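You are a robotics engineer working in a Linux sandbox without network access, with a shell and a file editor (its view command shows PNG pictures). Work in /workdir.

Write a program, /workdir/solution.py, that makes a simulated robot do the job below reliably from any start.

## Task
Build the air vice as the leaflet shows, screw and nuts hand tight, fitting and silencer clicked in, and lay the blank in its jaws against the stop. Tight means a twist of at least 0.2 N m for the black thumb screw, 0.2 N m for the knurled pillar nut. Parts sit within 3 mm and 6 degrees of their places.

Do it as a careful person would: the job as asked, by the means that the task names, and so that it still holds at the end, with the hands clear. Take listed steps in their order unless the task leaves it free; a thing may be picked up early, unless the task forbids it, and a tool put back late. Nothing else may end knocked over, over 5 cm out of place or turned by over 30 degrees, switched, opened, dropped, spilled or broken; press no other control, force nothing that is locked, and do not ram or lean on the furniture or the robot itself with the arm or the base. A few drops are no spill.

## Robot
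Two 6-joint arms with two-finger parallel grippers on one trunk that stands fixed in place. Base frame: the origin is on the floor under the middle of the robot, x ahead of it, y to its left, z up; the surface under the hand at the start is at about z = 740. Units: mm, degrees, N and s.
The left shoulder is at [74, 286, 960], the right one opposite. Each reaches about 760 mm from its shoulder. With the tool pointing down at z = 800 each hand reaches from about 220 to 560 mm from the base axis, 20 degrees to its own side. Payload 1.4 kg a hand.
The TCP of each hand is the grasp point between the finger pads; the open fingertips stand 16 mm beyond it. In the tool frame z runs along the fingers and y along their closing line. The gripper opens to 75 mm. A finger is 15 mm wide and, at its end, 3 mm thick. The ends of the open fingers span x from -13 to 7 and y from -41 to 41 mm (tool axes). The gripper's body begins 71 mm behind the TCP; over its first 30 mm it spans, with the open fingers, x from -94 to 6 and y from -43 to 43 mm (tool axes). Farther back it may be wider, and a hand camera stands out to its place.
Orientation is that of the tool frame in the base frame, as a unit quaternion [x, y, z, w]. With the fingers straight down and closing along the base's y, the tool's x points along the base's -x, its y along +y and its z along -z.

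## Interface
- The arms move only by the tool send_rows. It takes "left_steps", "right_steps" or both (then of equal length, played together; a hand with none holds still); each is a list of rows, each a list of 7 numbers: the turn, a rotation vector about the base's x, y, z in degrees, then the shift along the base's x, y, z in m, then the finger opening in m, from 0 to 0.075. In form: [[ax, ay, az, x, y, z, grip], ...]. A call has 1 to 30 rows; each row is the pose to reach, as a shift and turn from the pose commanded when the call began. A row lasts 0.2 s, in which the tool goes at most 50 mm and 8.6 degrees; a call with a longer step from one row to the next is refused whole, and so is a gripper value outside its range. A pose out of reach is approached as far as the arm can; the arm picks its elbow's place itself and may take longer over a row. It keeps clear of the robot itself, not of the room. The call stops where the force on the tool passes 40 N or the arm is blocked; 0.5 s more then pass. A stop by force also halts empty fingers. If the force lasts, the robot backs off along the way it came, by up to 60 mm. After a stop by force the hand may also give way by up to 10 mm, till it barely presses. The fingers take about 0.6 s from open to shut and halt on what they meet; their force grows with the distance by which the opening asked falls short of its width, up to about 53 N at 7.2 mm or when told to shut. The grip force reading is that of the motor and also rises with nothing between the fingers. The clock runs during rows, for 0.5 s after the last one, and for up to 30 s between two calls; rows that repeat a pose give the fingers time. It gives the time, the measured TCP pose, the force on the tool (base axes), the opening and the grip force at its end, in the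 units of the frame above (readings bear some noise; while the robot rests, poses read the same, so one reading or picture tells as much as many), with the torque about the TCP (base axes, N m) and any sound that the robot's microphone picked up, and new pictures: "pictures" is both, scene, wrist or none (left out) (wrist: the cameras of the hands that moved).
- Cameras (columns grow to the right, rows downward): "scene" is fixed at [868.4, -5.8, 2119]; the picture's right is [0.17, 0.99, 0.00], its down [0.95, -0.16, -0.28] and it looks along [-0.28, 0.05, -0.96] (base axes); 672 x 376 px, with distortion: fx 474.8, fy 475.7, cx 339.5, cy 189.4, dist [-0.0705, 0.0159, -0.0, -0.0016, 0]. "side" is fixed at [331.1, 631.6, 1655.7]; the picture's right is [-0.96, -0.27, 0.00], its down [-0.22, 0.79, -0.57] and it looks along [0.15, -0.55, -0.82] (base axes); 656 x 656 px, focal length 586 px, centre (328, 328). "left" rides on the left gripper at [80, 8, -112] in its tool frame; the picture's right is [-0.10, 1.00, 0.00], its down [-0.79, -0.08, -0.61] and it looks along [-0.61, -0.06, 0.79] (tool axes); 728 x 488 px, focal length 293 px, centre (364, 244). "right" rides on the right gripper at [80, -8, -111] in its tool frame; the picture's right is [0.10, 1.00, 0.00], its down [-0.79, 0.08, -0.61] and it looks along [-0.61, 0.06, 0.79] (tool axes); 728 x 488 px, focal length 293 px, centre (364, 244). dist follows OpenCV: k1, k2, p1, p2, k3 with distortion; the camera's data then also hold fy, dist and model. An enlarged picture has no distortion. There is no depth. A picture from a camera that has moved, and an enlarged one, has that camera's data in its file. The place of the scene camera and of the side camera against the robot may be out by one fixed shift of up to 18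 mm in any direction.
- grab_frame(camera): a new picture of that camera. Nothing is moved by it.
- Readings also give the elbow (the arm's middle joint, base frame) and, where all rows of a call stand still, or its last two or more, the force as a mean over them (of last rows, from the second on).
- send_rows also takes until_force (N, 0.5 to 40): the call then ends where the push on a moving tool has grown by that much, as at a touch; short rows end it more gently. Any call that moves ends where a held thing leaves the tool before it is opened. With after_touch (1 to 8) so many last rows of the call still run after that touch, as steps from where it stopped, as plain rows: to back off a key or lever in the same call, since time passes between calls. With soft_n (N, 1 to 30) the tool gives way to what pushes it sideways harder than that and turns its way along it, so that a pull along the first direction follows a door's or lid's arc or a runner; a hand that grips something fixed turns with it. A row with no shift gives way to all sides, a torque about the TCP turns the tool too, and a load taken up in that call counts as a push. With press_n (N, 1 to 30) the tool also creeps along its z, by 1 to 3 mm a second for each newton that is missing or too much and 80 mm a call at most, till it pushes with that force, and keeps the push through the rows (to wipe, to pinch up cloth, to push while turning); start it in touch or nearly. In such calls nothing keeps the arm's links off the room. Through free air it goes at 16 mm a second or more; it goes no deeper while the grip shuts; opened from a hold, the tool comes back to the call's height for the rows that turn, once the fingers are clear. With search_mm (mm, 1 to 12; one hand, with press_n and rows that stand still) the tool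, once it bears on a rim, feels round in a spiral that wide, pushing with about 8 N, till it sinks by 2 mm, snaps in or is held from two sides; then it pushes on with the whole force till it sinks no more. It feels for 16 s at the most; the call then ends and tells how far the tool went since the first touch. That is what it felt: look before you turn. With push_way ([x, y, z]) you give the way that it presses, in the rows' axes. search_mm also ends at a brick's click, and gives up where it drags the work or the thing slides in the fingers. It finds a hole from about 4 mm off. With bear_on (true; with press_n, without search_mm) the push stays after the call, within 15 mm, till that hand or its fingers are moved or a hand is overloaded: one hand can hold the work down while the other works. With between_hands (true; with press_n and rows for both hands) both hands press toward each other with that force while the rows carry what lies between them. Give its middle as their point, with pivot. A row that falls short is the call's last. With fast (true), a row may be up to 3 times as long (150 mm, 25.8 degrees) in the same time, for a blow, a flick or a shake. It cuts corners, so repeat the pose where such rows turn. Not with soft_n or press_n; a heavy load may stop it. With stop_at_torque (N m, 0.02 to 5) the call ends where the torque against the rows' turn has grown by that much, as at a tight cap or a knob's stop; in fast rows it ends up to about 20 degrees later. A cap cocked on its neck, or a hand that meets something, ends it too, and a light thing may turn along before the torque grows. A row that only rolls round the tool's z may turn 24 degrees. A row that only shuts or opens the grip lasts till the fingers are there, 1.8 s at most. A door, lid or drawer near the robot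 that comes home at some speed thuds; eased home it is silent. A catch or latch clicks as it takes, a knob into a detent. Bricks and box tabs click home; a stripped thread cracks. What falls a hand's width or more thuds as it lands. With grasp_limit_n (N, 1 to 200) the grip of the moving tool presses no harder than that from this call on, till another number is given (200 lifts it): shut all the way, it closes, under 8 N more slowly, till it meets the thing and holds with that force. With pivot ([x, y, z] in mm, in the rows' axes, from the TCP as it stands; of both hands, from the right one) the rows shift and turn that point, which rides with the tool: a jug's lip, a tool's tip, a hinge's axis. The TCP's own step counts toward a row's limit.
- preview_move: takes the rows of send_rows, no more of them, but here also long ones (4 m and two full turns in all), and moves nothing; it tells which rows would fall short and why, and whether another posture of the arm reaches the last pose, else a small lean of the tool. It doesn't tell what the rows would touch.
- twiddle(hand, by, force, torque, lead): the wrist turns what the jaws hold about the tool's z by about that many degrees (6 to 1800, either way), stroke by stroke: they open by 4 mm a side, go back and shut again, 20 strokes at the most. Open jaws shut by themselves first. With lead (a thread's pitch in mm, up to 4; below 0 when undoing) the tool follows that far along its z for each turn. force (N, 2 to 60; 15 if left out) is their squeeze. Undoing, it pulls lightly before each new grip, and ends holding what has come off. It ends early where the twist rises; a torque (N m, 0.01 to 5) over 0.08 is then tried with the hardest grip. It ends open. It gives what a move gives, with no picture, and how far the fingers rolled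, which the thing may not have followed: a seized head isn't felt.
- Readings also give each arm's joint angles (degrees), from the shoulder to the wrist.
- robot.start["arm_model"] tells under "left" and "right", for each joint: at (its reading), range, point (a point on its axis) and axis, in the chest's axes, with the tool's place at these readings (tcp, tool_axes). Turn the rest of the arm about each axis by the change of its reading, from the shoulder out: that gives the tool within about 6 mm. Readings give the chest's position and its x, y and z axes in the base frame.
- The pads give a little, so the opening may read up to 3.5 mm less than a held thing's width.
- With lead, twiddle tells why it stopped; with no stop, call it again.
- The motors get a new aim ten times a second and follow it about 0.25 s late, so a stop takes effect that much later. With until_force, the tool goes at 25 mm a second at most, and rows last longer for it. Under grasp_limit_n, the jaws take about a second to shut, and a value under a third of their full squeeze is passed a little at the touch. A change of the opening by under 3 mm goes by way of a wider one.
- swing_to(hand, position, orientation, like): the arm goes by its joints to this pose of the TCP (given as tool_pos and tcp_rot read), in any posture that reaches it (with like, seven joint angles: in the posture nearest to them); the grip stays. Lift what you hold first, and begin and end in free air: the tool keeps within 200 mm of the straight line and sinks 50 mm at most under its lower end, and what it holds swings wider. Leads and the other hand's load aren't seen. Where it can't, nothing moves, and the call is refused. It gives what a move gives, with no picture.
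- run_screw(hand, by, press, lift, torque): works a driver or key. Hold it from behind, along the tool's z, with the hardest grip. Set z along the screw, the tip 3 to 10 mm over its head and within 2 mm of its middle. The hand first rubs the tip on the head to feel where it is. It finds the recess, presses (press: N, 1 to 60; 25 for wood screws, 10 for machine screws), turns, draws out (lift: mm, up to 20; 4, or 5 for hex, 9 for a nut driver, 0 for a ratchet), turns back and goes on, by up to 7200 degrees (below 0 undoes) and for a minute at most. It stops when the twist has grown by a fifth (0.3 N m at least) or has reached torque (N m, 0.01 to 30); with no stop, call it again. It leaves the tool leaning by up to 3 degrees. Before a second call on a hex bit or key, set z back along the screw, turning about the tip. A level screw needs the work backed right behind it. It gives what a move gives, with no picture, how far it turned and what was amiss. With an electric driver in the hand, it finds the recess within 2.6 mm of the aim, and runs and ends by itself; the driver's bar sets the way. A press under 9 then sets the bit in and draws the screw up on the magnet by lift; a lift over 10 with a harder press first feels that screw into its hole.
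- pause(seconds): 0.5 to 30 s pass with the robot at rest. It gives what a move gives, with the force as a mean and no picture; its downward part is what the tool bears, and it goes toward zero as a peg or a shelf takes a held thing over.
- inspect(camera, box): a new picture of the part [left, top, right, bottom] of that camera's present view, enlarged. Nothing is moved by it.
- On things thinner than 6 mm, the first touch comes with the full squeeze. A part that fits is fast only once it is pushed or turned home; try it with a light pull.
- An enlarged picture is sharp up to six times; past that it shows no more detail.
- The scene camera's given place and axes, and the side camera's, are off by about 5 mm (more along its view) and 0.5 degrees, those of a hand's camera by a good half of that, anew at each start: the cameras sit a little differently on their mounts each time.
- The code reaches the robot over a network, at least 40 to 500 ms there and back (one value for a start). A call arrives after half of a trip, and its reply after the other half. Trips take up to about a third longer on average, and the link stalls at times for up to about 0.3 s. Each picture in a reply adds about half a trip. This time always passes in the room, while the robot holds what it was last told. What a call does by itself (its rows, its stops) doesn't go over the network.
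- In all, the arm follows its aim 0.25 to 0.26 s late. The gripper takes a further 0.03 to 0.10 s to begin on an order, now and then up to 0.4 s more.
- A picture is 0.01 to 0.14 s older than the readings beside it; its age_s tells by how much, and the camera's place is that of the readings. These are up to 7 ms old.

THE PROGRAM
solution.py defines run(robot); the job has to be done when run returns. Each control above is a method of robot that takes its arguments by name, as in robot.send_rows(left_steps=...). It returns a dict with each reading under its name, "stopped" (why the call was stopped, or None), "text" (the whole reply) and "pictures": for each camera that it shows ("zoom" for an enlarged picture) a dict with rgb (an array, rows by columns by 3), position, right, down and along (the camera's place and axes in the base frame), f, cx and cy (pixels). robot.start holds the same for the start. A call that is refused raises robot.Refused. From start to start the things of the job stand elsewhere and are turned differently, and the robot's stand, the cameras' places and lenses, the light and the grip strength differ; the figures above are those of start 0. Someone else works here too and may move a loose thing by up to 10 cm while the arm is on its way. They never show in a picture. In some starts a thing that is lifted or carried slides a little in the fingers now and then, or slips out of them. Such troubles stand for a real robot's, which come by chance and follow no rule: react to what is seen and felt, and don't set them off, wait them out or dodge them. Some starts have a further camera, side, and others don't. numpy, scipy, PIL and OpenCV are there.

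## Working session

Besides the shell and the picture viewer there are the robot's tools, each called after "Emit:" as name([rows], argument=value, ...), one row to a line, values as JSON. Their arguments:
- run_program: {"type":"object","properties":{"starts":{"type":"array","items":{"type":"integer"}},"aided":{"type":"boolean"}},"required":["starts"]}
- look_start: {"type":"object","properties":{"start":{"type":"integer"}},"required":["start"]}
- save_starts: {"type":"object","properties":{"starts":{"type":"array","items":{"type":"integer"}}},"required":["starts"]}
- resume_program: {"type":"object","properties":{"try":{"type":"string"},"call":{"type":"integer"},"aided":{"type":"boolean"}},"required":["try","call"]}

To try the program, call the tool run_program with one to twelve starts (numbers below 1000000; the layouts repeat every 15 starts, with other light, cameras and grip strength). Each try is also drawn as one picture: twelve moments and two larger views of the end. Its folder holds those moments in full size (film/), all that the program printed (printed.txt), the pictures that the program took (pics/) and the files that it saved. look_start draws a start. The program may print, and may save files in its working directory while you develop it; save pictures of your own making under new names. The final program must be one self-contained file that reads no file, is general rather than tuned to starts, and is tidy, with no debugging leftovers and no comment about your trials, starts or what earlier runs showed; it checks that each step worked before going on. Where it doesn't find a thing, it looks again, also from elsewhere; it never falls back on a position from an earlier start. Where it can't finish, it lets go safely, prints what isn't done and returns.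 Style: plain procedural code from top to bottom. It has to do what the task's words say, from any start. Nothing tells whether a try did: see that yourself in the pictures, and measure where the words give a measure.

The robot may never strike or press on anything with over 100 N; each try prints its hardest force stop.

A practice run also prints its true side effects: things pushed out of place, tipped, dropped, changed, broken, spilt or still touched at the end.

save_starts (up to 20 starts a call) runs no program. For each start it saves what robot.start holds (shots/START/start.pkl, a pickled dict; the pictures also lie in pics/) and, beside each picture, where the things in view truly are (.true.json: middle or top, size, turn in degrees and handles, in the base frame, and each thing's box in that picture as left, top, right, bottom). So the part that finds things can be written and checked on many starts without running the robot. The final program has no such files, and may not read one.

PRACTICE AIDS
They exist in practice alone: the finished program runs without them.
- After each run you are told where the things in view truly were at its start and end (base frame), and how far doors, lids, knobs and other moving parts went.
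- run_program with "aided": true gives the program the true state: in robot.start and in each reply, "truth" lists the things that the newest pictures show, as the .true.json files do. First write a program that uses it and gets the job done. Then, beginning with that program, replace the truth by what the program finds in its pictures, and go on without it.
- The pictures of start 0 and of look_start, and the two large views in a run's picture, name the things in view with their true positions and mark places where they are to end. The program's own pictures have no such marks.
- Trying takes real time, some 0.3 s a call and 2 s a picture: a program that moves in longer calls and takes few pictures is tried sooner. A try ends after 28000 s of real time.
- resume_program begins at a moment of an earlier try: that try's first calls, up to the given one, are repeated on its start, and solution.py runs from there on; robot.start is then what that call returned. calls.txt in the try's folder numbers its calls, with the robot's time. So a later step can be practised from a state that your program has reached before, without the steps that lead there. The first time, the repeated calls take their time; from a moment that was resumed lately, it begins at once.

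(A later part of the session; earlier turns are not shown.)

```bash
cd /workdir; ls; ls dev; wc -l dev/s[0-9]_*.py
```

```text
__pycache__
bak
dev
devsol.py
fallback.py
mont.py
pics
runs
shots
solution.py
start0
v
B.pkl
B2.pkl
G
J.pkl
L
N.pkl
O.pkl
O2.pkl
R
S
TOPS.pkl
V.pkl
W0.pkl
W1.pkl
W10.pkl
W11.pkl
W2.pkl
W3.pkl
W4.pkl
W5.pkl
W6.pkl
W7.pkl
W8.pkl
W9.pkl
__pycache__
a.txt
b.txt
b1.py
b2.py
b3.py
b4.py
build.py
c1.py
c2.py
d1.py
d2.py
d3.py
d4.py
dims.json
ed.py
exp.py
f1.py
f2.py
f3.py
g1.py
g2.py
g3.py
i0.py
i1.py
i2.py
kin.py
lib.py
lint.py
m1.py
m2.py
m3.py
m4.py
o1.py
ortho.py
p1.py
plib.py
plot.py
pmodels.py
q1.py
q2.py
q3.py
q4.py
reach.py
s1_geom.py
s2_shapes.py
s3_vision.py
s4_arm.py
s5_find.py
s6_move.py
s7_look.py
s8_plan.py
s9_work.py
t.py
tl.py
tools.py
y1.py
y2.py
y3.py
y4.py
y5.py
y6.py
z1.py
z2.py
z3.py
   191 dev/s1_geom.py
    58 dev/s2_shapes.py
   259 dev/s3_vision.py
    84 dev/s4_arm.py
   228 dev/s5_find.py
   249 dev/s6_move.py
   318 dev/s7_look.py
   203 dev/s8_plan.py
   578 dev/s9_work.py
  2168 total
```

```bash
cd /workdir/dev; cat s8_plan.py
```

```text
# ---------------------------------------------------------------- choosing grasps

NEVER = 1000.0
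# Where things can be pinched: point, turn of the closing line from the thing's y, width, cost, room along the face.
PINCHES = dict(
    dowel=[((0, 0, 24), 0, 10, 0, 0)],
    pin=[((0, 0, 50), 0, 10, 0, 0)],
    screw=[((0, 0, 60), 0, 26, 0, 0)],
    nut=[((0, 0, 31), 0, 25, 0, 0), ((0, 0, 12), 0, 15, 3, 0)],
    fitting=[((0, 0, 24), 0, 14, 0, 0)],
    silencer=[((0, 0, 20), 0, 14, 0, 0)],
    fixed=[((-1, 0, 17), 90, 38, 0, 22)],
    slider=[((0, 0, 16), 90, 40, 0, 14), ((0, 0, 20), 0, 50, 0, 12)],
    keeper=[((0, 0, 9), 90, 48, 0, 12), ((0, 8, 9), 90, 48, 0.3, 0), ((0, 0, 9), 0, 36, 0, 17)],
    cylinder=[((0, 0, 35), 90, 60, 0, 16), ((-1, 0, 30), 0, 50, 0, 18)],
    soft=[((5, 0, 28), 0, 56, 0, 0), ((5.8, 19, 33), 90, 11.6, 0.5, 0), ((5.8, -19, 33), 90, 11.6, 0.5, 0)],
    guard=[((0, 0, 28), 0, 51, 0, 10), ((0, 0, 37), 90, 32.8, 1, 20)],
    blank=[((0, 0, 14), 0, 56.4, 0, 22), ((0, 0, 14), 90, 64, 1, 19)],
)
# Each finger's gap to the thing, the hand's margin to everything else, and the cost of having no more.
CLEARANCES = ((3, 0, 5.0), (4.5, 2, 2.0), (6.5, 5, 0.6), (9, 9, 0.0))


def rougher(kind, G, point, width, slide):
    """Grasps that end up much like G once the fingers have squared the thing, with their extra costs."""
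    model = SHAPES[kind]
    if kind in ROUND:
        turns = [(G[:3, :3] @ rz(skew), 4 + abs(skew) / 20 + 12 * abs(G[2, 2])) for skew in range(-90, 91, 15) if abs(G[2, 2]) < 0.5]
        return [(pose(R, model["middle"] - 1.25 * R @ PAD), extra) for R, extra in turns if np.ptp(model["corners"] @ R[:, 1]) < width + 18]
    found = [(shifted(about(rz(skew), point) @ G, slide * share), abs(skew) / 6 + np.linalg.norm(slide * share) / 8)
             for skew in range(-40, 41, 10) for share in ((-1, 0, 1) if slide.any() else (0,))]
    wide = hand_points(OPEN, OPEN)
    return [(T, extra) for T, extra in found if extra and not inside(apply(T, wide), dict(kind=kind, T=np.eye(4)), 3.5).any()]


def grasps(kind):
    """The ways to hold a thing: tool pose in its frame, width, cost, and rougher ways that end up much the same."""
    found, thing = [], dict(kind=kind, T=np.eye(4))
    for (point, turn, width, cost, room), flip in itertools.product(PINCHES[kind], (0,) if kind in ROUND else (0, 180)):
        snug, point = hand_points(width + 3, width + 9), np.array(point, float)
        for tilt in range(-180, 180, 5 if kind in ROUND else 10):
            R = rz(turn + flip) @ ry(-tilt) @ DOWN
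            G = pose(R, point - R @ PAD)
            if not inside(apply(G, snug), thing, 1.2).any():
                found.append(SimpleNamespace(G=G, width=width, cost=cost, rough=rougher(kind, G, point, width, rz(turn)[:, 0] * room)))
    return found


def symmetries(kind):
    """The motions that leave a thing as it was."""
    turns = range(0, 360, 10) if kind in ROUND else (0, 180) if kind in ("slider", "guard", "blank") else (0,)
    flips = (0, 180) if kind in ("dowel", "blank", "keeper") else (0,)
    return np.array([about(ry(flip), SHAPES[kind]["middle"]) @ pose(rz(turn)) for flip in flips for turn in turns])


def clearance_maps(world, thing):
    heights = height_map(world, thing)
    return [widened(heights, margin) + 1 for _, margin, _ in CLEARANCES]


def pose_costs(arm, maps, poses, width, give):
    """How awkward each tool pose is, and its clearance. The hand may stay up to `give` higher than the pose."""
    flat = poses.reshape(-1, 4, 4)
    costs, levels = np.full(len(flat), NEVER), np.zeros(len(flat), int)
    live = np.flatnonzero((flat[:, 2, 2] < -0.3) & (np.linalg.norm(flat[:, :3, 3] - arm.shoulder, axis=1) < 780))
    angles, room = readings_for(arm, flat[live])
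    tilt = 1 + flat[live, 2, 2]
    posture = stretch(angles) ** 2 + (np.maximum(12 - room, 0) / 7) ** 2 + tilt + (np.maximum(tilt - 0.36, 0) / 0.18) ** 2
    live, posture = live[room > 0], posture[room > 0]
    for level, (heights, (gap, _, cost)) in enumerate(zip(maps, CLEARANCES)):
        points = hand_points(width, min(width + 2 * gap, OPEN) if width else 0)
        lift = np.concatenate([lift_needed(heights, flat[some], points) for some in np.array_split(live, len(live) // 2000 + 1)])
        live, posture, lift = live[lift <= give], posture[lift <= give], lift[lift <= give]
        total = posture + cost + 3 * (np.maximum(lift, 0) / give) ** 2
        levels[live[total < costs[live]]] = level
        costs[live] = np.minimum(costs[live], total)
    return costs.reshape(poses.shape[:-2]), levels.reshape(poses.shape[:-2])


def grasp_costs(world, maps, kind, poses, ways, give):
    """The cost of each arm holding the thing at each pose in each way, at its best symmetry."""
    alike = np.array(poses)[:, None] @ symmetries(kind)
    return np.array([np.transpose([pose_costs(arm, maps, alike @ way.G, way.width, give)[0].min(1) + way.cost for way in ways])
                     for arm in world.arms])


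def free_spots(world, thing, radius):
    """Places spread over the free table within easy reach."""
    free = footprint(world.table) & (height_map(world, thing) < TABLE + 1)
    room = cv2.distanceTransform(free, cv2.DIST_L2, 5) * CELL - radius
    spots = np.argwhere(room[::5, ::5] > 8) * 5 * CELL + MAP_CORNER
    near, far = np.sort([np.linalg.norm(spots - arm.shoulder[:2], axis=1) for arm in world.arms], axis=0)
    merit = np.minimum(room[cells(spots)], 45) - np.maximum(np.abs(near - 450) - 50, 0) / 3 - np.maximum(far - 520, 0) / 15
    found = []
    while len(found) < 14 and merit.max(initial=-99) > -40:
        found.append(np.r_[spots[merit.argmax()], TABLE])
        merit[np.linalg.norm(spots - found[-1][:2], axis=1) < 50] = -99
    return found


def site(T, entry=0.0, give=3.0, cost=0.0, final=False, against=(0, 0, 0), press=0.0):
    """A place for a thing. It meets its seat `entry` above it, and may be let go `give` above it.

    On its way down it is to touch a face or stop in the direction `against` of the base, aiming `press` beyond it.
    """
    return SimpleNamespace(T=T, entry=entry, give=give, cost=cost, final=final, against=against, press=press)


def stopovers(world, thing, lying):
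    """Where the thing can be put down to be taken anew."""
    kind, found = thing["kind"], []
    for i, rest in enumerate(rests(kind)[:None if lying else 1]):
        if kind in ("screw", "pin") and i == 0 or kind in ("pin", "silencer") and lean(rest) > 170:
            continue
        radius = np.linalg.norm(apply(rest, SHAPES[kind]["corners"])[:, :2], axis=1).max()
        rolls = kind in ROUND and abs(rest[2, 2]) < 0.99
        if rolls and lean(thing["T"]) > 150:
            rest = resting(kind, ry(105))
        turns = range(0, 360, 20) if rolls or kind not in ROUND else [0]
        found += [site(pose(rz(turn), spot) @ rest, cost=4 * rolls + 2 * (kind in ("dowel", "fitting", "silencer")))
                  for spot in free_spots(world, thing, radius + 20 * (kind in ROUND)) for turn in turns]
    depth = SINKS.get(kind)
    heights = widened(height_map(world, thing), 14)
    for rack, (x, y, z, radius) in itertools.product(of_kind(world.things, "rack"), RACK_HOLES if depth else []):
        T = pose(p=apply(rack["T"], (x, y, z - depth)))
        if radius > 5 and heights[cells(T[:3, 3])] < TABLE + RACK_TOP + 3:
            found.append(site(T, depth, 4))
    return found


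def settled(kind, T):
    """The pose that a round thing falls into when it is let go at T on the table."""
    rest = min(rests(kind), key=lambda rest: abs(lean(rest) - lean(T)))
    turn = heading(T[:, 2:]) - heading(rest[:, 2:])
    return pose(rz(turn), (*middle(dict(kind=kind, T=T))[:2], TABLE)) @ rest


def plan(world, thing, goal):
    """Chooses how to take the thing on its way to goal: a grasp, and the sites that it may go to, with their costs."""
    kind, maps = thing["kind"], clearance_maps(world, thing)
    ways = world.grasps[kind] = world.grasps.get(kind) or grasps(kind)
    direct = 2 * grasp_costs(world, maps, kind, [goal.T], ways, goal.give)[:, 0]
    picks = []
    for (a, arm), (w, way) in itertools.product(enumerate(world.arms), enumerate(ways)):
        holds, extras = zip((way.G, 0), *way.rough)
        poses = (thing["T"] @ symmetries(kind))[:, None] @ np.array(holds)
        for rough, width in ((slice(1), way.width), (slice(1, None), min(way.width + 14, OPEN - 6))):
            costs, levels = pose_costs(arm, maps, poses[:, rough], width, 4.0)
            costs = costs + extras[rough] + way.cost
            for T in arm.failures:
                costs += 3 * (np.linalg.norm((poses[:, rough] - T) * (60, 60, 60, 1), axis=(2, 3)) < 45)
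            if costs.min(initial=NEVER) < NEVER:
                i = np.unravel_index(costs.argmin(), costs.shape)
                picks.append(SimpleNamespace(arm=arm, T=poses[:, rough][i], G=way.G, width=way.width, rough=bool(rough.start), cost=costs[i],
                                             opening=min(width + 2 * CLEARANCES[levels[i]][0], OPEN), index=(a, w)))
    onward, sites = np.full_like(direct, NEVER), []

    def total(pick):
        return pick.cost + min(onward[pick.index], NEVER if pick.rough else direct[pick.index])

    for lying, enough in ((False, direct.min() + 5), (True, direct.min() + 30)):
        if picks and min(map(total, picks)) > enough:
            sites = stopovers(world, thing, lying)
            if sites:
                costs = grasp_costs(world, maps, kind, [s.T for s in sites], ways, 4.0)
                fees = np.array([s.cost + 4 for s in sites])
                for _ in range(5):
                    values = fees + (costs + np.minimum(direct, onward)[:, None]).min((0, 2))
                    onward = (costs + values[:, None]).min(1)
                for s, value in zip(sites, values):
                    s.cost = value
    if min(map(total, picks), default=NEVER) >= NEVER:
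        return SimpleNamespace(thing=thing, total=NEVER)
    best = min(picks, key=total)
    trace("plan", kind, best.arm.name, "rough" * best.rough, "pick", best.cost, "direct", direct[best.index], direct.min(), "via", onward[best.index], "tilt", 180 - lean(best.T), "J3", readings_for(best.arm, best.T)[0][2])
    return SimpleNamespace(**vars(best), thing=thing, total=total(best), sites=sites + [goal] * (not best.rough))


def seat(x, y, z, turn=0, **how):
    return site(pose(rz(turn), (x, y, z)), final=True, **how)


# The leaflet's steps, with each part's place on the base.
STEPS = [
    ("dowel", seat(-116, 26, DECK - 13.6, entry=13.6, give=8)),
    ("dowel", seat(-116, -26, DECK - 13.6, entry=13.6, give=8)),
    ("fixed", seat(-111, 0, DECK, entry=16.4)),
    ("screw", seat(-116, 0, DECK - 2.5, entry=34.5)),
    ("slider", seat(2.8, 0, DECK, entry=6.1)),
    ("keeper", seat(13.1, 45, RAIL, entry=23.3)),
    ("keeper", seat(13.1, -45, RAIL, 180, entry=23.3)),
    ("cylinder", seat(92.2, 0, DECK, entry=23.4)),
    *[("nut", seat(x, y, RAIL + 17.5, entry=5.8)) for y in (52, -52) for x in (13.1, 92.2)],
    ("soft", seat(-92, 0, DECK, entry=21.5, give=14, against=(-1, 0, 0), press=1.5)),
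    ("soft", seat(-17.2, 0, DECK, 180, entry=21.5, give=14, against=(1, 0, 0), press=1.5)),
    ("guard", seat(42.5, 0, DECK, entry=16, give=15)),
    ("silencer", seat(74.2, 0, DECK + 34, entry=8, give=1)),
    ("fitting", seat(110.2, 0, DECK + 34, entry=8, give=1)),
    ("pin", seat(-54.7, 37.6, DECK - 13.6, entry=13.6)),
    ("blank", seat(-54.6, 0.6, DECK + 35, 90, entry=5, against=(0, 1, 0))),
]
```

```bash
cd /workdir/dev; sed -n 1,300p s9_work.py
```

```text
# ---------------------------------------------------------------- taking and putting

WEIGHTS = dict(fixed=2.0, slider=1.5, cylinder=3.0, blank=2.0, keeper=1.0, soft=0.6, screw=0.4, nut=0.4)  # N
SWAYS = dict(screw=11, pin=3, dowel=3)  # degrees by which they may lean in the rack's holes
CLICKING, THREADED = ("silencer", "fitting"), ("screw", "nut")


def forget(world, thing):
    world.things[:] = [other for other in world.things if other is not thing]


def loose_parts(world):
    return [thing for thing in world.things if thing["kind"] in PINCHES and not thing.get("home")]


def set_grip(world, arm, *openings):
    drive(world, arm, [joint_angles(arm, arm.sent)[0]] * len(openings), np.array(openings, float))


def look_closely(world, arm, thing, stray=10, skew=12):
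    """Corrects the hand's height and the place of a resting thing, which may be some mm and degrees off. Gives its motion."""
    kind, thing["suspect"] = thing["kind"], True
    height = (0.7 if kind in ROUND else 2) + 2 * stretch(arm.angles)
    tip, sway = (0.4, SWAYS.get(kind, 0.4)) if abs(thing["T"][2, 2]) > 0.9998 else (4, 9)
    view = hand_view(world, arm, around(thing, 2.5 * stray))
    result = locate(thing, [view], solids(world, thing), spread((3.5, 3.5, height), (tip, tip, 2)),
                    spread((stray, stray, height + 4), (sway, sway, skew)), middle(thing))
    trace("closely", kind, result["support"], result["count"], pose_twist(result["X"], middle(thing)) * DEG)
    trace_view("closely", view, moved([thing], result["X"]), solids(world, thing))
    if result["support"] < 0.56:
        raise Trouble("the %s is not where it was" % kind)
    level, before = pose(p=-UP * pose_twist(result["X"], middle(thing))[2]), thing["T"]
    arm.local, thing["T"] = level @ arm.local, nearest_alike(kind, level @ result["X"] @ before, before)
    return thing["T"] @ inv(before)


def pick_up(world, pick):
    """Takes a thing up. Tells whether it has, or has found it so far off that the grasp must be chosen anew."""
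    arm, thing, points = pick.arm, pick.thing, hand_points(pick.width, pick.opening)
    use(world, arm)
    arm.failures.append(pick.T)
    heights = widened(height_map(world), 12)
    height = np.clip(lift_needed(heights, pick.T, points[points[:, 2] > 10]), 5, 35) + 12
    hover = shifted(pick.T, (height + 20) * UP)
    travel(world, arm, hover, OPEN if lift_needed(heights, hover, hand_points(OPEN, OPEN)) < -5 else pick.opening)
    goal = look_closely(world, arm, thing) @ pick.T
    if np.linalg.norm((goal - pick.T) * (60, 60, 60, 1)) > 16:
        arm.failures.pop()
        return False
    rolls = thing["kind"] in ROUND and abs(thing["T"][2, 2]) < 0.5
    goal = shifted(goal, UP * (np.clip(lift_needed(height_map(world, thing) + 1.5, goal, points), 0, 4) - 2 * rolls))
    down = reaching(arm, [shifted(goal, UP * z) for z in np.arange(height, 12, -7)])
    alight(world, arm, goal, [*straight(arm, shifted(goal, UP * height), 20), *down], pick.opening, free=False)
    if (hand(arm) - goal)[2, 3] > 5:
        raise Trouble("the fingers have landed on something beside the %s" % thing["kind"])
    set_grip(world, arm, pick.width + 1, 0, 0)
    trace("gripped", arm.opening, pose_twist(inv(goal) @ hand(arm), PAD) * DEG)
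    if arm.opening < pick.width - 4:
        set_grip(world, arm, pick.opening)
        raise Trouble("the fingers missed the %s" % thing["kind"])
    forget(world, thing)
    arm.held, thing["in_hand"] = thing, inv(hand(arm)) @ thing["T"]
    thing["in_hand"][1, 3] = (inv(goal) @ thing["T"])[1, 3]
    if pick.rough and arm.opening < pick.width + 3:
        square = nearest_alike(thing["kind"], inv(pick.G), thing["in_hand"]) @ inv(thing["in_hand"])
        thing["in_hand"] = about(square[:3, :3], PAD) @ thing["in_hand"]
    arm.load = np.r_[UP * WEIGHTS.get(thing["kind"], 0.2), 0, 0, 0]
    glide(world, arm, shifted(hand(arm), 20 * UP), 7)
    arm.failures.pop()
    return True


def sight_held(world, arm, target):
    """Measures how the held thing sits in the hand, and both against the vice if it is to go there."""
    thing, others = arm.held, solids(world, arm.held)
    views = [hand_view(world, arm, np.vstack([around(thing, 8), apply(target.T, UP * target.entry)]))]
    if target.final:
        before = world.base["T"]
        views.append(find_vice(world, arm, views[0]))
        target.T = world.base["T"] @ inv(before) @ target.T
        others = solids(world, thing)
    elif target.entry:
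        rack = of_kind(world.things, "rack")
        result = search(rack, [hand_view(world, arm), views[0]], solids(world, *rack), spread((3, 3, 1), (0.3, 0.3, 0.7)), target.T[:3, 3], 6)
        trace("rack", result["support"], result["count"], pose_twist(result["X"], target.T[:3, 3]) * DEG)
        if result["support"] > 0.5:
            arm.local = inv(result["X"]) @ arm.local
            views[0]["T"], others = hand(arm) @ arm.camera, solids(world, thing)
    T = hand(arm)
    result = locate(thing, views, others, spread((2.5, 0.8, 2.5), (1.5, 4, 1.5), T[:3, :3]),
                    spread((6, 2, 6), (6, 15, 15), T[:3, :3]), apply(T, PAD))
    trace("held", thing["kind"], result["support"], result["count"], pose_twist(inv(T) @ result["X"] @ T, PAD) * DEG)
    for view in views:
        trace_view("held", view, moved([thing], result["X"]) + vice(world), hand_shapes(arm))
    if result["support"] < 0.52:
        raise Trouble("the %s is not to be seen in the hand" % thing["kind"])
    thing["T"] = result["X"] @ thing["T"]
    thing.update(in_hand=inv(T) @ thing["T"], suspect=False)


def hand_for(arm, T):
    """The tool pose that puts the held thing at T."""
    return T @ inv(arm.held["in_hand"])


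def nearest_alike(kind, T, near):
    """Of the poses that look like T, the one nearest to another."""
    if kind in ROUND:
        T = min((T @ S for S in symmetries(kind)[::36]), key=lambda A: -A[:3, 2] @ near[:3, 2])
        return pose(turn_onto(near[:3, 2], T[:3, 2]) @ near[:3, :3], T[:3, 3])
    return max(T @ symmetries(kind), key=lambda A: np.trace(A[:3, :3].T @ near[:3, :3]))


def choose_site(world, arm, sites, width):
    """The best site for the held thing, turned to the best of its symmetries."""
    kind, maps, best = arm.held["kind"], clearance_maps(world, None), None
    for final in (True, False):
        some = [s for s in sites if s.final == final]
        if some:
            alike = np.array([s.T for s in some])[:, None] @ symmetries(kind)
            costs, levels = pose_costs(arm, maps, hand_for(arm, alike), width, some[0].give + 2)
            costs = costs * (1 + final) + [[s.cost] for s in some]
            i = np.unravel_index(costs.argmin(), costs.shape)
            if best is None or costs[i] < best.cost:
                best = SimpleNamespace(**dict(vars(some[i[0]]), T=alike[i], cost=costs[i], gap=CLEARANCES[levels[i]][0]))
    trace("site", best.final, best.cost, best.T[:3, 3].round(), "gap", best.gap)
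    return best


def height_over(arm, goal):
    """How far the tool truly is above goal."""
    return (hand(arm) - goal)[2, 3] + FLEX * max(arm.force[2] + arm.load[2], 0)


def bear_down(world, arm, goal, push, rock=0.0):
    """Goes down toward goal with a push (N), rocking the held thing by some degrees."""
    drop, foot = (hand(arm) - goal)[2, 3], apply(goal, arm.held["in_hand"][:3, 3] if arm.held else PAD)
    shares = np.linspace(0, 1, 13 if rock else int(abs(drop) / 4) + 3)[1:]
    swings = np.radians(rock) * np.sin(np.pi * shares) * np.array([np.cos(12 * shares), np.sin(12 * shares), 0 * shares])
    poses = [shifted(about(rot(swing), foot) @ goal, UP * drop * (1 - share) ** 2) for share, swing in zip(shares, swings.T)]
    path = reaching(arm, poses)
    end = at_rest(arm, path[-1]) + strain(arm, path[-1], np.r_[-push * UP, 0, 0, 0])
    with contextlib.suppress(Blocked):
        drive(world, arm, along(arm, path, push) + [end])
    trace("  bear", push, rock, (hand(arm) - goal)[:3, 3].round(1), arm.force)


def lower(world, arm, goal, entry):
    """Lowers the held thing from the mouth of its seat, `entry` above goal. Gives how far above goal it ends."""
    height, stalls = height_over(arm, goal), 0
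    while height > 1 and not world.clicked and stalls < (1 if height > entry - 1 else 3):
        stride = 5 if height > entry - 3 or stalls else 14
        bear_down(world, arm, shifted(goal, UP * max(height - stride, -1)), 1 + 2 * stalls, 1.5 * stalls)
        before, height = height, height_over(arm, goal)
        stalls = 0 if height < before - 2 else stalls + 1
        trace("  height", height, "of", entry)
    return height


def let_go(world, arm, opening):
    """Takes the strain off the held thing, unless that might unclip it, opens the fingers and draws the hand up."""
    thing, T = arm.held, hand(arm)
    T = shifted(T, UP * height_over(arm, T))
    angles = readings_for(arm, T)[0]
    laden = at_rest(arm, angles)
    arm.held, arm.load, thing["T"] = None, np.zeros(6), T @ thing["in_hand"]
    world.things.append(thing)
    if world.clicked:
        set_grip(world, arm, opening, opening)
    else:
        drive(world, arm, [laden] + [at_rest(arm, angles)] * 3, np.array([0, 0, opening, opening]))
    glide(world, arm, shifted(T, UP * 40), 9)


def in_plain_view(world, arm, T):
    """The tool pose T, raised until nothing hides the held thing from the hand's camera."""
    for raised in (shifted(T, UP * rise) for rise in range(0, 33, 8)):
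        corners = apply(raised @ arm.held["in_hand"], SHAPES[arm.held["kind"]]["corners"])
        if hidden(corners - 2 * UP, (raised @ arm.camera)[:3, 3], world.things).mean() < 0.15:
            break
    return raised


def put_down(world, arm, target, width):
    """Sets the held thing in its site, feeling for it in a widening spiral, and lets go."""
    thing, opening = arm.held, min(width + 2 * target.gap, OPEN)
    against, clicks = world.base["T"][:3, :3] @ target.against, target.final and thing["kind"] in CLICKING
    drift, world.clicked = np.zeros(3), False
    for attempt in range(20):
        hover = in_plain_view(world, arm, shifted(hand_for(arm, target.T), UP * (target.entry + 10) - against * 6))
        if attempt == 0:
            travel(world, arm, hover)
        elif attempt % 4 == 0:
            alight(world, arm, hover, straight(arm, shifted(hover, against * 6), 8))
        if attempt % 4 == 0:
            sight_held(world, arm, target)
            target.T = nearest_alike(thing["kind"], target.T, thing["T"])
        goal = hand_for(arm, target.T)
        early = 0 if clicks else max(lift_needed(widened(height_map(world), 2) + 1.5, goal, hand_points(width, opening)), 0)
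        entry, spiral = max(target.entry - early, 0), rz(137.5 * attempt)[:, 0] * 0.45 * np.sqrt(attempt)
        goal = shifted(goal, spiral + UP * early + against * target.press)
        out = straight(arm, shifted(goal, UP * entry), 8) if height_over(arm, goal) < entry - 4 else ()
        alight(world, arm, shifted(goal, UP * (entry - 2) - drift), out, free=False, start=UP * 10 - against * 4)
        miss = (hand(arm) - goal)[:3, 3] * (1, 1, 0)
        drift += 0.4 * (miss - against * (miss @ against)).clip(-2, 2)
        trace("peck", attempt, (inv(world.base["T"]) @ (hand(arm) @ thing["in_hand"] - target.T))[:3, 3].round(1), "early", early)
        if entry < 3:
            placed = not target.final or np.linalg.norm(miss + spiral) < 1.2 + attempt / 5
        else:
            placed = np.linalg.norm(miss) < 5 and lower(world, arm, goal, entry) < min(3.5, entry - 2.5)
        if placed or world.clicked:
            break
    else:
        raise Trouble("the %s does not go into its place" % thing["kind"])
    if not target.entry and height_over(arm, goal) < -1:
        bear_down(world, arm, shifted(goal, -5 * UP), 0)
    for push in (4, 8, 12) if clicks else ():
        if not world.clicked:
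            bear_down(world, arm, goal, push, 1)
    let_go(world, arm, opening)
    thing["T"] = settled(thing["kind"], target.T) if thing["kind"] in ROUND and not target.entry else target.T


def clear_way(world, thing):
    """Puts aside the loose parts that stand between a far thing and the nearer shoulder."""
    shoulder = min((arm.shoulder for arm in world.arms), key=lambda shoulder: np.linalg.norm(shoulder - middle(thing)))
    way = unit((shoulder - middle(thing)) * (1, 1, 0))

    def in_way(point, margin):
        return 0 < (point - middle(thing)) @ way < 200 + margin and abs(np.cross(point - middle(thing), way)[2]) < 60 + margin

    for other in sorted(loose_parts(world), key=lambda other: np.linalg.norm(shoulder - middle(other))):
        if other is not thing and in_way(middle(other), SHAPES[other["kind"]]["radius"]):
            sites = [s for s in stopovers(world, other, False) if not in_way(s.T[:3, 3], SHAPES[other["kind"]]["radius"] + 30)]
            if sites:
                pick = plan(world, other, min(sites, key=lambda s: abs(np.linalg.norm(shoulder - s.T[:3, 3]) - 450)))
                if pick.total < NEVER and pick_up(world, pick):
                    put_down(world, pick.arm, choose_site(world, pick.arm, sites, pick.width), pick.width)


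def nudges(world, thing, maps):
    """The free shifts of a thing square to its sides, each with how hard the thing is to pinch afterwards."""
    corners, centre = apply(thing["T"], SHAPES[thing["kind"]]["corners"]), middle(thing)
    blocked = (maps[3] > corners[:, 2].min() + 4) | (footprint(world.table) == 0)
    turn = cv2.minAreaRect(np.float32(corners[:, :2]))[2]
    moves = [rz(turn + way)[:, 0] * length for way in range(0, 360, 90) for length in (12, 25, 45)]
    moves = [move for move in moves if not (blocked & footprint(np.vstack([corners + unit(move) * 8, corners + move]))).any()]
    if not moves:
        return []
    ends = [shifted(about(rz(skew), centre) @ thing["T"], move) for move in moves for skew in (0, -20, 20, 40)]
    later = grasp_costs(world, maps, thing["kind"], ends, grasps(thing["kind"]), 4.0).min((0, 2)).reshape(-1, 4) + (0, 4, 4, 8)
    return [(move, min(*costs, 15) + min(np.linalg.norm(centre + move - arm.shoulder) for arm in world.arms) / 2)
            for costs, move in zip(later, moves)]


def best_nudge(world, thing):
    """The cost, the arm, the tool pose beside a thing and the shift from there that push it to an easier place."""
    maps, beside = clearance_maps(world, thing), clearance_maps(world, None)
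    corners, centre, choices = apply(thing["T"], SHAPES[thing["kind"]]["corners"]), middle(thing), []
    foot, top = corners[:, 2].min(), corners[:, 2].max()
    for (move, later), arm in itertools.product(nudges(world, thing, maps), world.arms):
        turns = np.array([rz(bearing(arm, centre) + turn) @ ry(-tilt) @ DOWN @ rz(roll)
                          for turn in range(-30, 31, 15) for tilt in (20, 35, *range(45, 71, 5)) for roll in range(-90, 91, 15)])
        tips = np.array([pose(R, UP * (np.abs(R[2, :2]) @ (6, 2.7)) - R @ (0, 0, 16)) for R in turns])
        for z, gap in itertools.product({foot + 2, top - 8, top - 4}, (9, 15, 22)):
            start = centre - unit(move) * (gap + ((centre - corners) @ unit(move)).max())
            poses, shift = pose(p=(*start[:2], z)) @ tips, move + unit(move) * gap
            costs = np.max([pose_costs(arm, maps if share else beside, pose(p=shift * share) @ poses, 0, 2.0)[0]
                            for share in np.linspace(0, 1, 5)], axis=0)
            choices.append((costs.min() + later + (z - foot) / 8 + 10 / (top - z), arm, poses[costs.argmin()], shift))
    return min(choices, key=lambda choice: choice[0], default=(NEVER, None, None, None))


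def nudge(world, thing, needed):
    """Pushes a thing to where it is easier to pinch, and farther away only if that is needed. Tells whether it has."""
    clear_way(world, thing)
    cost, arm, T, shift = best_nudge(world, thing)
    if cost >= NEVER or not needed and shift @ (arm.shoulder - middle(thing)) < 0:
        return False
    trace("nudge", thing["kind"], arm.name, cost - np.linalg.norm(middle(thing) - arm.shoulder) / 2, shift.round(), readings_for(arm, T)[0].round(), 180 - lean(T), (apply(T, (0, 0, 16)) - middle(thing)).round())
    use(world, arm)
    travel(world, arm, shifted(T, UP * (np.ptp(around(thing, 0)[:, 2]) + 20)), 0)
    T = look_closely(world, arm, thing) @ T
    descend(world, arm, T)
    path = straight(arm, shifted(T, shift), 6)
    drive(world, arm, along(arm, [arm.angles, *path, path[-1]], 2.5 * (apply(T, PAD)[2] < TABLE + 20)))
    trace("nudged", (hand(arm) - T)[:3, 3], arm.force)
    thing["T"] = shifted(thing["T"], (hand(arm) - T)[:3, 3] * (0.7, 0.7, 0))
    drive(world, arm, [at_rest(arm, arm.angles)])
    glide(world, arm, shifted(hand(arm), UP * 50), 8)
    look_closely(world, arm, thing, 14, 25)
    return True


# ---------------------------------------------------------------- screwing

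THREAD, PITCH = 7.5, 1.25
TIGHT = 0.4  # N m; it leaves room for the joints' friction in the reading
```

```bash
cd /workdir/dev; sed -n 300,580p s9_work.py
```

```text
TIGHT = 0.4  # N m; it leaves room for the joints' friction in the reading


def best_stroke(world, thing):
    """The arm, the tool poses and the opening of the longest easy stroke about the thing's head, clockwise."""
    point, _, width, _, _ = PINCHES[thing["kind"]][0]
    maps, head, best = clearance_maps(world, thing), apply(thing["T"], point), None
    body = np.array([point for point in hand_points(width, width + 18) if point[2] < -40])
    for arm, tilt in itertools.product(world.arms, range(0, 56, 5)):
        turns = [rz(bearing(arm, head) + turn) @ ry(-tilt) @ DOWN for turn in range(110, -111, -5)]
        poses = np.array([pose(R, head - R @ PAD * 0.6) for R in turns])
        costs, levels = pose_costs(arm, maps, poses, width, 2.0)
        costs += np.maximum(lift_needed(maps[-1], poses, body) + 25, 0) / 4
        for limit in np.geomspace(0.5, 20, 14):
            for first, last in np.flatnonzero(np.diff(np.r_[0, costs < limit, 0])).reshape(-1, 2):
                merit = (last - first - 1) / (limit + 4) / (1 + tilt / 60)
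                if best is None or merit > best[0]:
                    best = merit, arm, poses[first:last], width + 2 * CLEARANCES[levels[first:last].min()][0]
    return best[1:]


def arc(arm, poses, first, last):
    """The readings on the way through the poses from one index to another, which need not be whole."""
    joints = reaching(arm, poses).T
    elbow = np.interp(np.linspace(first, last, 9), range(len(poses)), joints[2])
    steps = first + eased(max(abs(last - first) / 3.2, np.abs(np.diff(elbow)).sum() / 3))[1:] * (last - first)
    return np.transpose([np.interp(steps, range(len(poses)), joint) for joint in joints])


def stroke(world, arm, poses, first, last, grip, push=0.0):
    """Grips a head and turns it from one index of the poses to another. Tells whether the hand has kept to its way."""
    path = arc(arm, poses, first, last)
    try:
        drive(world, arm, [joint_angles(arm, arm.sent)[0]] * (grip != arm.grip) + along(arm, [*path, path[-1]], push), grip)
    except Trouble:
        return False
    trace("  turned" if grip else "    twist", (last - first) * 5, arm.moment[2], (hand(arm) - hand(arm, path[-1]))[:3, 3].round(1), arm.opening, arm.force)
    return np.linalg.norm((hand(arm) - hand(arm, path[-1]))[:3, 3]) < 8


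def swing_back(world, arm, poses, first, last):
    """Takes the open hand over a head from one index of the poses to another. Tells whether it has come down freely there."""
    rise = reaching(arm, [shifted(hand(arm), UP * z) for z in (4, 10)]) if (hand(arm) - poses[first])[2, 3] < 10 else []
    alight(world, arm, poses[last], [*rise, *arc(arm, pose(p=UP * 14) @ poses, first, last)], free=False)
    landed = np.linalg.norm((hand(arm) - poses[last])[:3, 3]) < 6
    if landed:
        note_miss(arm, reaching(arm, [poses[last]])[0])
    return landed


def twist_tight(world, arm, poses, at):
    """Turns a head on with a firm grip, in steps that shorten as the torque grows. Tells whether it is tight."""
    torques, steady, last = [0, 0], True, min(at + 24, len(poses) - 1)
    while at < last and steady and np.mean(torques[-2:]) < TIGHT:
        step = min(np.clip((TIGHT + 0.05 - torques[-1]) / 0.14, 0.5, 3), last - at)
        steady, at = stroke(world, arm, poses, at, at + step, 0), at + step
        torques.append(min(arm.moment[2], TIGHT + 0.1))
    return steady and np.mean(torques[-2:]) >= TIGHT


def tighten(world, thing, seated):
    """Runs a screw or nut down its thread to the height `seated` with a light grip, and twists it tight with a firm one."""
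    width, left = PINCHES[thing["kind"]][0][2], max(thing.setdefault("left", THREAD), 0)
    thing["T"] = pose(p=(*thing["T"][:2, 3], seated))
    arm, poses, opening = best_stroke(world, thing)
    trace("stroke", arm.name, len(poses) * 5 - 5, "tilt", 180 - lean(poses[0]), opening, left)
    poses, thing["T"] = inv(thing["T"]) @ poses, shifted(thing["T"], UP * left)
    use(world, arm)
    last, advance = len(poses) - 1, PITCH * 5 / 360
    steady, free, tight, hitches = False, True, False, 0
    while not tight and left > -THREAD and hitches < 8:
        if not steady:
            at = last // 2
            travel(world, arm, shifted(thing["T"] @ poses[at], UP * 30), opening)
            find_vice(world, arm)
        light = free and left > 0.3
        first = 0 if light else max(last // 2 - 12, 0)
        steady = swing_back(world, arm, thing["T"] @ poses, at, first)
        if steady:
            if light:
                end = min(last, round((left - 0.15) / advance))
                steady = stroke(world, arm, thing["T"] @ poses, 0, end, width - 2.5, 1.5 * (left > THREAD - PITCH))
            else:
                tight = twist_tight(world, arm, thing["T"] @ poses, first)
            free = arm.moment[2] < 0.17
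            at = np.linalg.norm((thing["T"] @ poses - hand(arm))[:, :3, :3], axis=(1, 2)).argmin()
            thing["left"] = left = left - (at - first) * advance
            thing["T"][2, 3] = seated + max(left, 0)
            set_grip(world, arm, opening)
        hitches += not (steady and free and at > first + 3)
        trace("  left", left, steady and free)
    glide(world, arm, shifted(hand(arm), UP * 40), 9)
    if not tight:
        raise Trouble("the %s does not come tight" % thing["kind"])
    return arm


# ---------------------------------------------------------------- the job

NAMES = dict(dowel="dowel", fixed="fixed jaw", screw="thumb screw", slider="sliding jaw", keeper="keeper strip",
             cylinder="air cylinder", nut="pillar nut", soft="soft jaw", guard="rod guard", silencer="silencer",
             fitting="fitting", pin="stop pin", blank="blank")
# How far the parts that nothing centres may be from their places, along the base's axes.
PLAY = dict(slider=(1.0, 1.6), guard=(1.7, 1.8), blank=(2.0, 1.5))


def find_group(world, group):
    """Finds the vice or the rack anew in the view from above. Tells whether it is found."""
    for mm, turn in [(4, 0)] + [(45, turn) for turn in sorted(range(-60, 61, 2), key=abs)]:
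        centre, prior = middle(group[0]), spread((mm, mm, 0.01), (0.01, 0.01, 1))
        result = search(moved(group, about(rz(turn), centre)), [world.top], solids(world, *group), prior, centre, 4)
        if result["support"] > 0.55:
            trace("group", group[0]["kind"], result["support"], turn, pose_twist(result["X"], centre) * DEG)
            for thing in group:
                thing["T"] = result["X"] @ about(rz(turn), centre) @ thing["T"]
            return True
    return False


def look_again(world):
    """Clears the arms away and finds the vice, the rack and the loose things anew."""
    for arm in world.arms:
        park(world, arm)
    world.top = overview(world, "scene", world.area, 4)
    if not find_group(world, vice(world)):
        raise Trouble("the vice is not to be found")
    for rack in of_kind(world.things, "rack"):
        find_group(world, [rack] + [thing for thing in world.things if thing["kind"] in KINDS and 0 not in levels([rack], thing["kind"], thing["T"])])
    for thing in [thing for thing in world.things if thing["kind"] in KINDS and not thing.get("home")]:
        result = fit([thing], [world.top], solids(world, thing), spread((2, 2, 0.3), (0.3, 0.3, 2)), middle(thing), 4)
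        if result["support"] > 0.65:
            thing["T"] = result["X"] @ thing["T"]
        else:
            trace("gone", thing["kind"], result["support"], middle(thing).round())
            forget(world, thing)
    find_parts(world)
    trace_view("again", world.top, world.things)
    for thing in [thing for thing in world.things if thing.get("suspect")]:
        forget(world, thing)
        seen = examine(world, middle(thing), missing(world))
        if seen["clear"] > FAINT:
            world.things.append(seen)
        else:
            world.ghosts.append(thing)
            find_parts(world)
    seek(world)


def sits_home(world, arms, thing, place):
    """Looks whether the thing sits at that place of the base, and notes where it is.

    It looks from where the given arms are and, unless the thing is plainly amiss, from two other sides before it says no.
    """
    kind, seen = thing["kind"], False
    allowed, thing["home"] = np.array([*PLAY.get(kind, (1.6, 1.6)), 2.3]), "left" in thing
    for arm in itertools.chain(arms, viewpoints(world, middle(thing))):
        views = [hand_view(world, arm, around(thing, 15))]
        views.append(find_vice(world, arm, views[0]))
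        base = world.base["T"]
        due = dict(thing, T=nearest_alike(kind, base @ place, thing["T"]))
        result = locate(due, views, solids(world, thing), spread(allowed * (0.6, 0.6, 1.3), 1.5, base[:3, :3]),
                        spread((4, 4, 12), 8, base[:3, :3]), middle(due))
        off = pose_twist(inv(base) @ result["X"] @ base, apply(inv(base), middle(due)))
        depths = np.outer(np.linspace(-0.015, 0.015, 7) * (kind in ROUND), middle(due) - views[0]["T"][:3, 3]) @ base[:3, :3]
        turned = np.degrees(np.linalg.norm(off[3:5] if kind in ROUND else off[3:]))
        amiss = max(turned / 4.5, (np.abs(off[:3] + depths + 0.8 * UP) / allowed).max(1).min())
        trace("HOME?", kind, result["support"], result["count"], off * DEG)
        trace_view("home", views[0], moved([due], result["X"]), solids(world, thing))
        if result["support"] > FAINT:
            thing["T"], seen = result["X"] @ due["T"], True
            if amiss < 1:
                thing.update(T=due["T"] if kind in ROUND else thing["T"], home=True, doubt=0.4, suspect=False)
                return True
            if amiss > 2.5 and result["support"] > 0.75:
                break
    if not seen:
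        forget(world, thing)
        raise Trouble("the %s is not to be seen at its place" % kind)
    return False


def free_hands(world):
    """Puts what the hands still hold on the table, in any pose if need be."""
    for arm in world.arms:
        if arm.held and arm.opening < 3:
            arm.held, arm.load = None, np.zeros(6)
        if arm.held:
            target = choose_site(world, arm, stopovers(world, arm.held, True), arm.opening)
            with contextlib.suppress(Trouble):
                if target.cost < NEVER:
                    put_down(world, arm, target, arm.opening)
        if arm.held:
            spot = min(free_spots(world, None, 45), key=lambda spot: abs(np.linalg.norm(spot - arm.shoulder) - 470))
            T = pose(rz(bearing(arm, spot)) @ ry(-10) @ DOWN, spot)
            lowest = min(apply(T @ arm.held["in_hand"], SHAPES[arm.held["kind"]]["corners"])[:, 2].min() - TABLE, -17)
            travel(world, arm, shifted(T, UP * (10 - lowest)))
            bear_down(world, arm, shifted(T, -UP * lowest), 0)
            let_go(world, arm, OPEN)
        if arm.grip < arm.opening - 1:
            set_grip(world, arm, arm.opening + 8)


def bring(world, kind, place, things):
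    """Takes one of these parts to its place, by way of others where need be. Gives the arm and the part."""
    for hop in range(10):
        goal = SimpleNamespace(**dict(vars(place), T=world.base["T"] @ place.T))
        pick = min((plan(world, thing, goal) for thing in things), key=lambda pick: pick.total)
        things = [pick.thing]
        far = kind not in ROUND and all(np.linalg.norm(middle(pick.thing) - arm.shoulder) > 670 for arm in world.arms)
        if (pick.total >= NEVER or far and pick.cost > 6 + hop) and nudge(world, pick.thing, pick.total >= NEVER):
            continue
        if pick.total >= NEVER:
            forget(world, pick.thing)
            world.ghosts.append(pick.thing)
            raise Trouble("the %s is out of reach" % kind)
        if pick_up(world, pick):
            target = choose_site(world, pick.arm, pick.sites, pick.width)
            put_down(world, pick.arm, target, pick.width)
            if target.final:
                return pick.arm, pick.thing
    raise Trouble("no way is found to take the %s to its place" % kind)


def set_part(world, kind, place):
    """Gets a part of that kind to sit at its place, unless one already does, and gives it."""
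    due = dict(kind=kind, T=world.base["T"] @ place.T)
    there = [thing for thing in of_kind(world.things, kind) if np.linalg.norm((middle(thing) - middle(due))[:2]) < 20]
    arms, loose = [], of_kind(loose_parts(world), kind)
    if not there and not loose:
        there = [due]
        world.things.append(due)
    for _ in range(4):
        for thing in there:
            if thing.get("home") or sits_home(world, arms, thing, place.T) and (thing.get("clicked") or kind not in CLICKING):
                return thing
            thing["home"] = False
        arm, thing = bring(world, kind, place, there or loose)
        arms, there, thing["clicked"] = [arm], [thing], world.clicked
    raise Trouble("the %s does not sit right" % kind)


def fit_part(world, kind, place):
    """Does one step of the leaflet, going on from a new look where something goes wrong. Tells whether it is done."""
    seated = shifted(place.T, -UP * THREAD)
    for attempt in range(9):
        try:
            if attempt:
                free_hands(world)
                look_again(world)
            thing = set_part(world, kind, place)
            if kind in THREADED:
                arm = tighten(world, thing, TABLE + seated[2, 3])
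                if thing["left"] > 0.8 and not sits_home(world, [arm], thing, seated):
                    raise Trouble("the %s has come tight before it is down on its seat" % kind)
            trace("DONE", kind)
            return True
        except Trouble as trouble:
            trace("TROUBLE", trouble)
            print("While fitting the %s: %s." % (NAMES[kind], trouble))
    return False


def run(robot):
    world = SimpleNamespace(robot=robot, arms=[make_arm("left", 1), make_arm("right", -1)], things=[], ghosts=[],
                            barren=[], cameras={}, grasps={}, clicked=False)
    steps = list(STEPS)
    try:
        wake(world)
        while steps and fit_part(world, *steps[0]):
            del steps[0]
    except (Trouble, robot.Refused) as trouble:
        print("Stopped: %s." % trouble)
    try:
        free_hands(world)
        for arm in world.arms:
            park(world, arm)
    except (Trouble, robot.Refused) as trouble:
        print("The hands are not clear: %s." % trouble)
    print("Not done: " + ", ".join(NAMES[kind] for kind, _ in steps) if steps else "The vice is built and the blank is in its jaws.")
```

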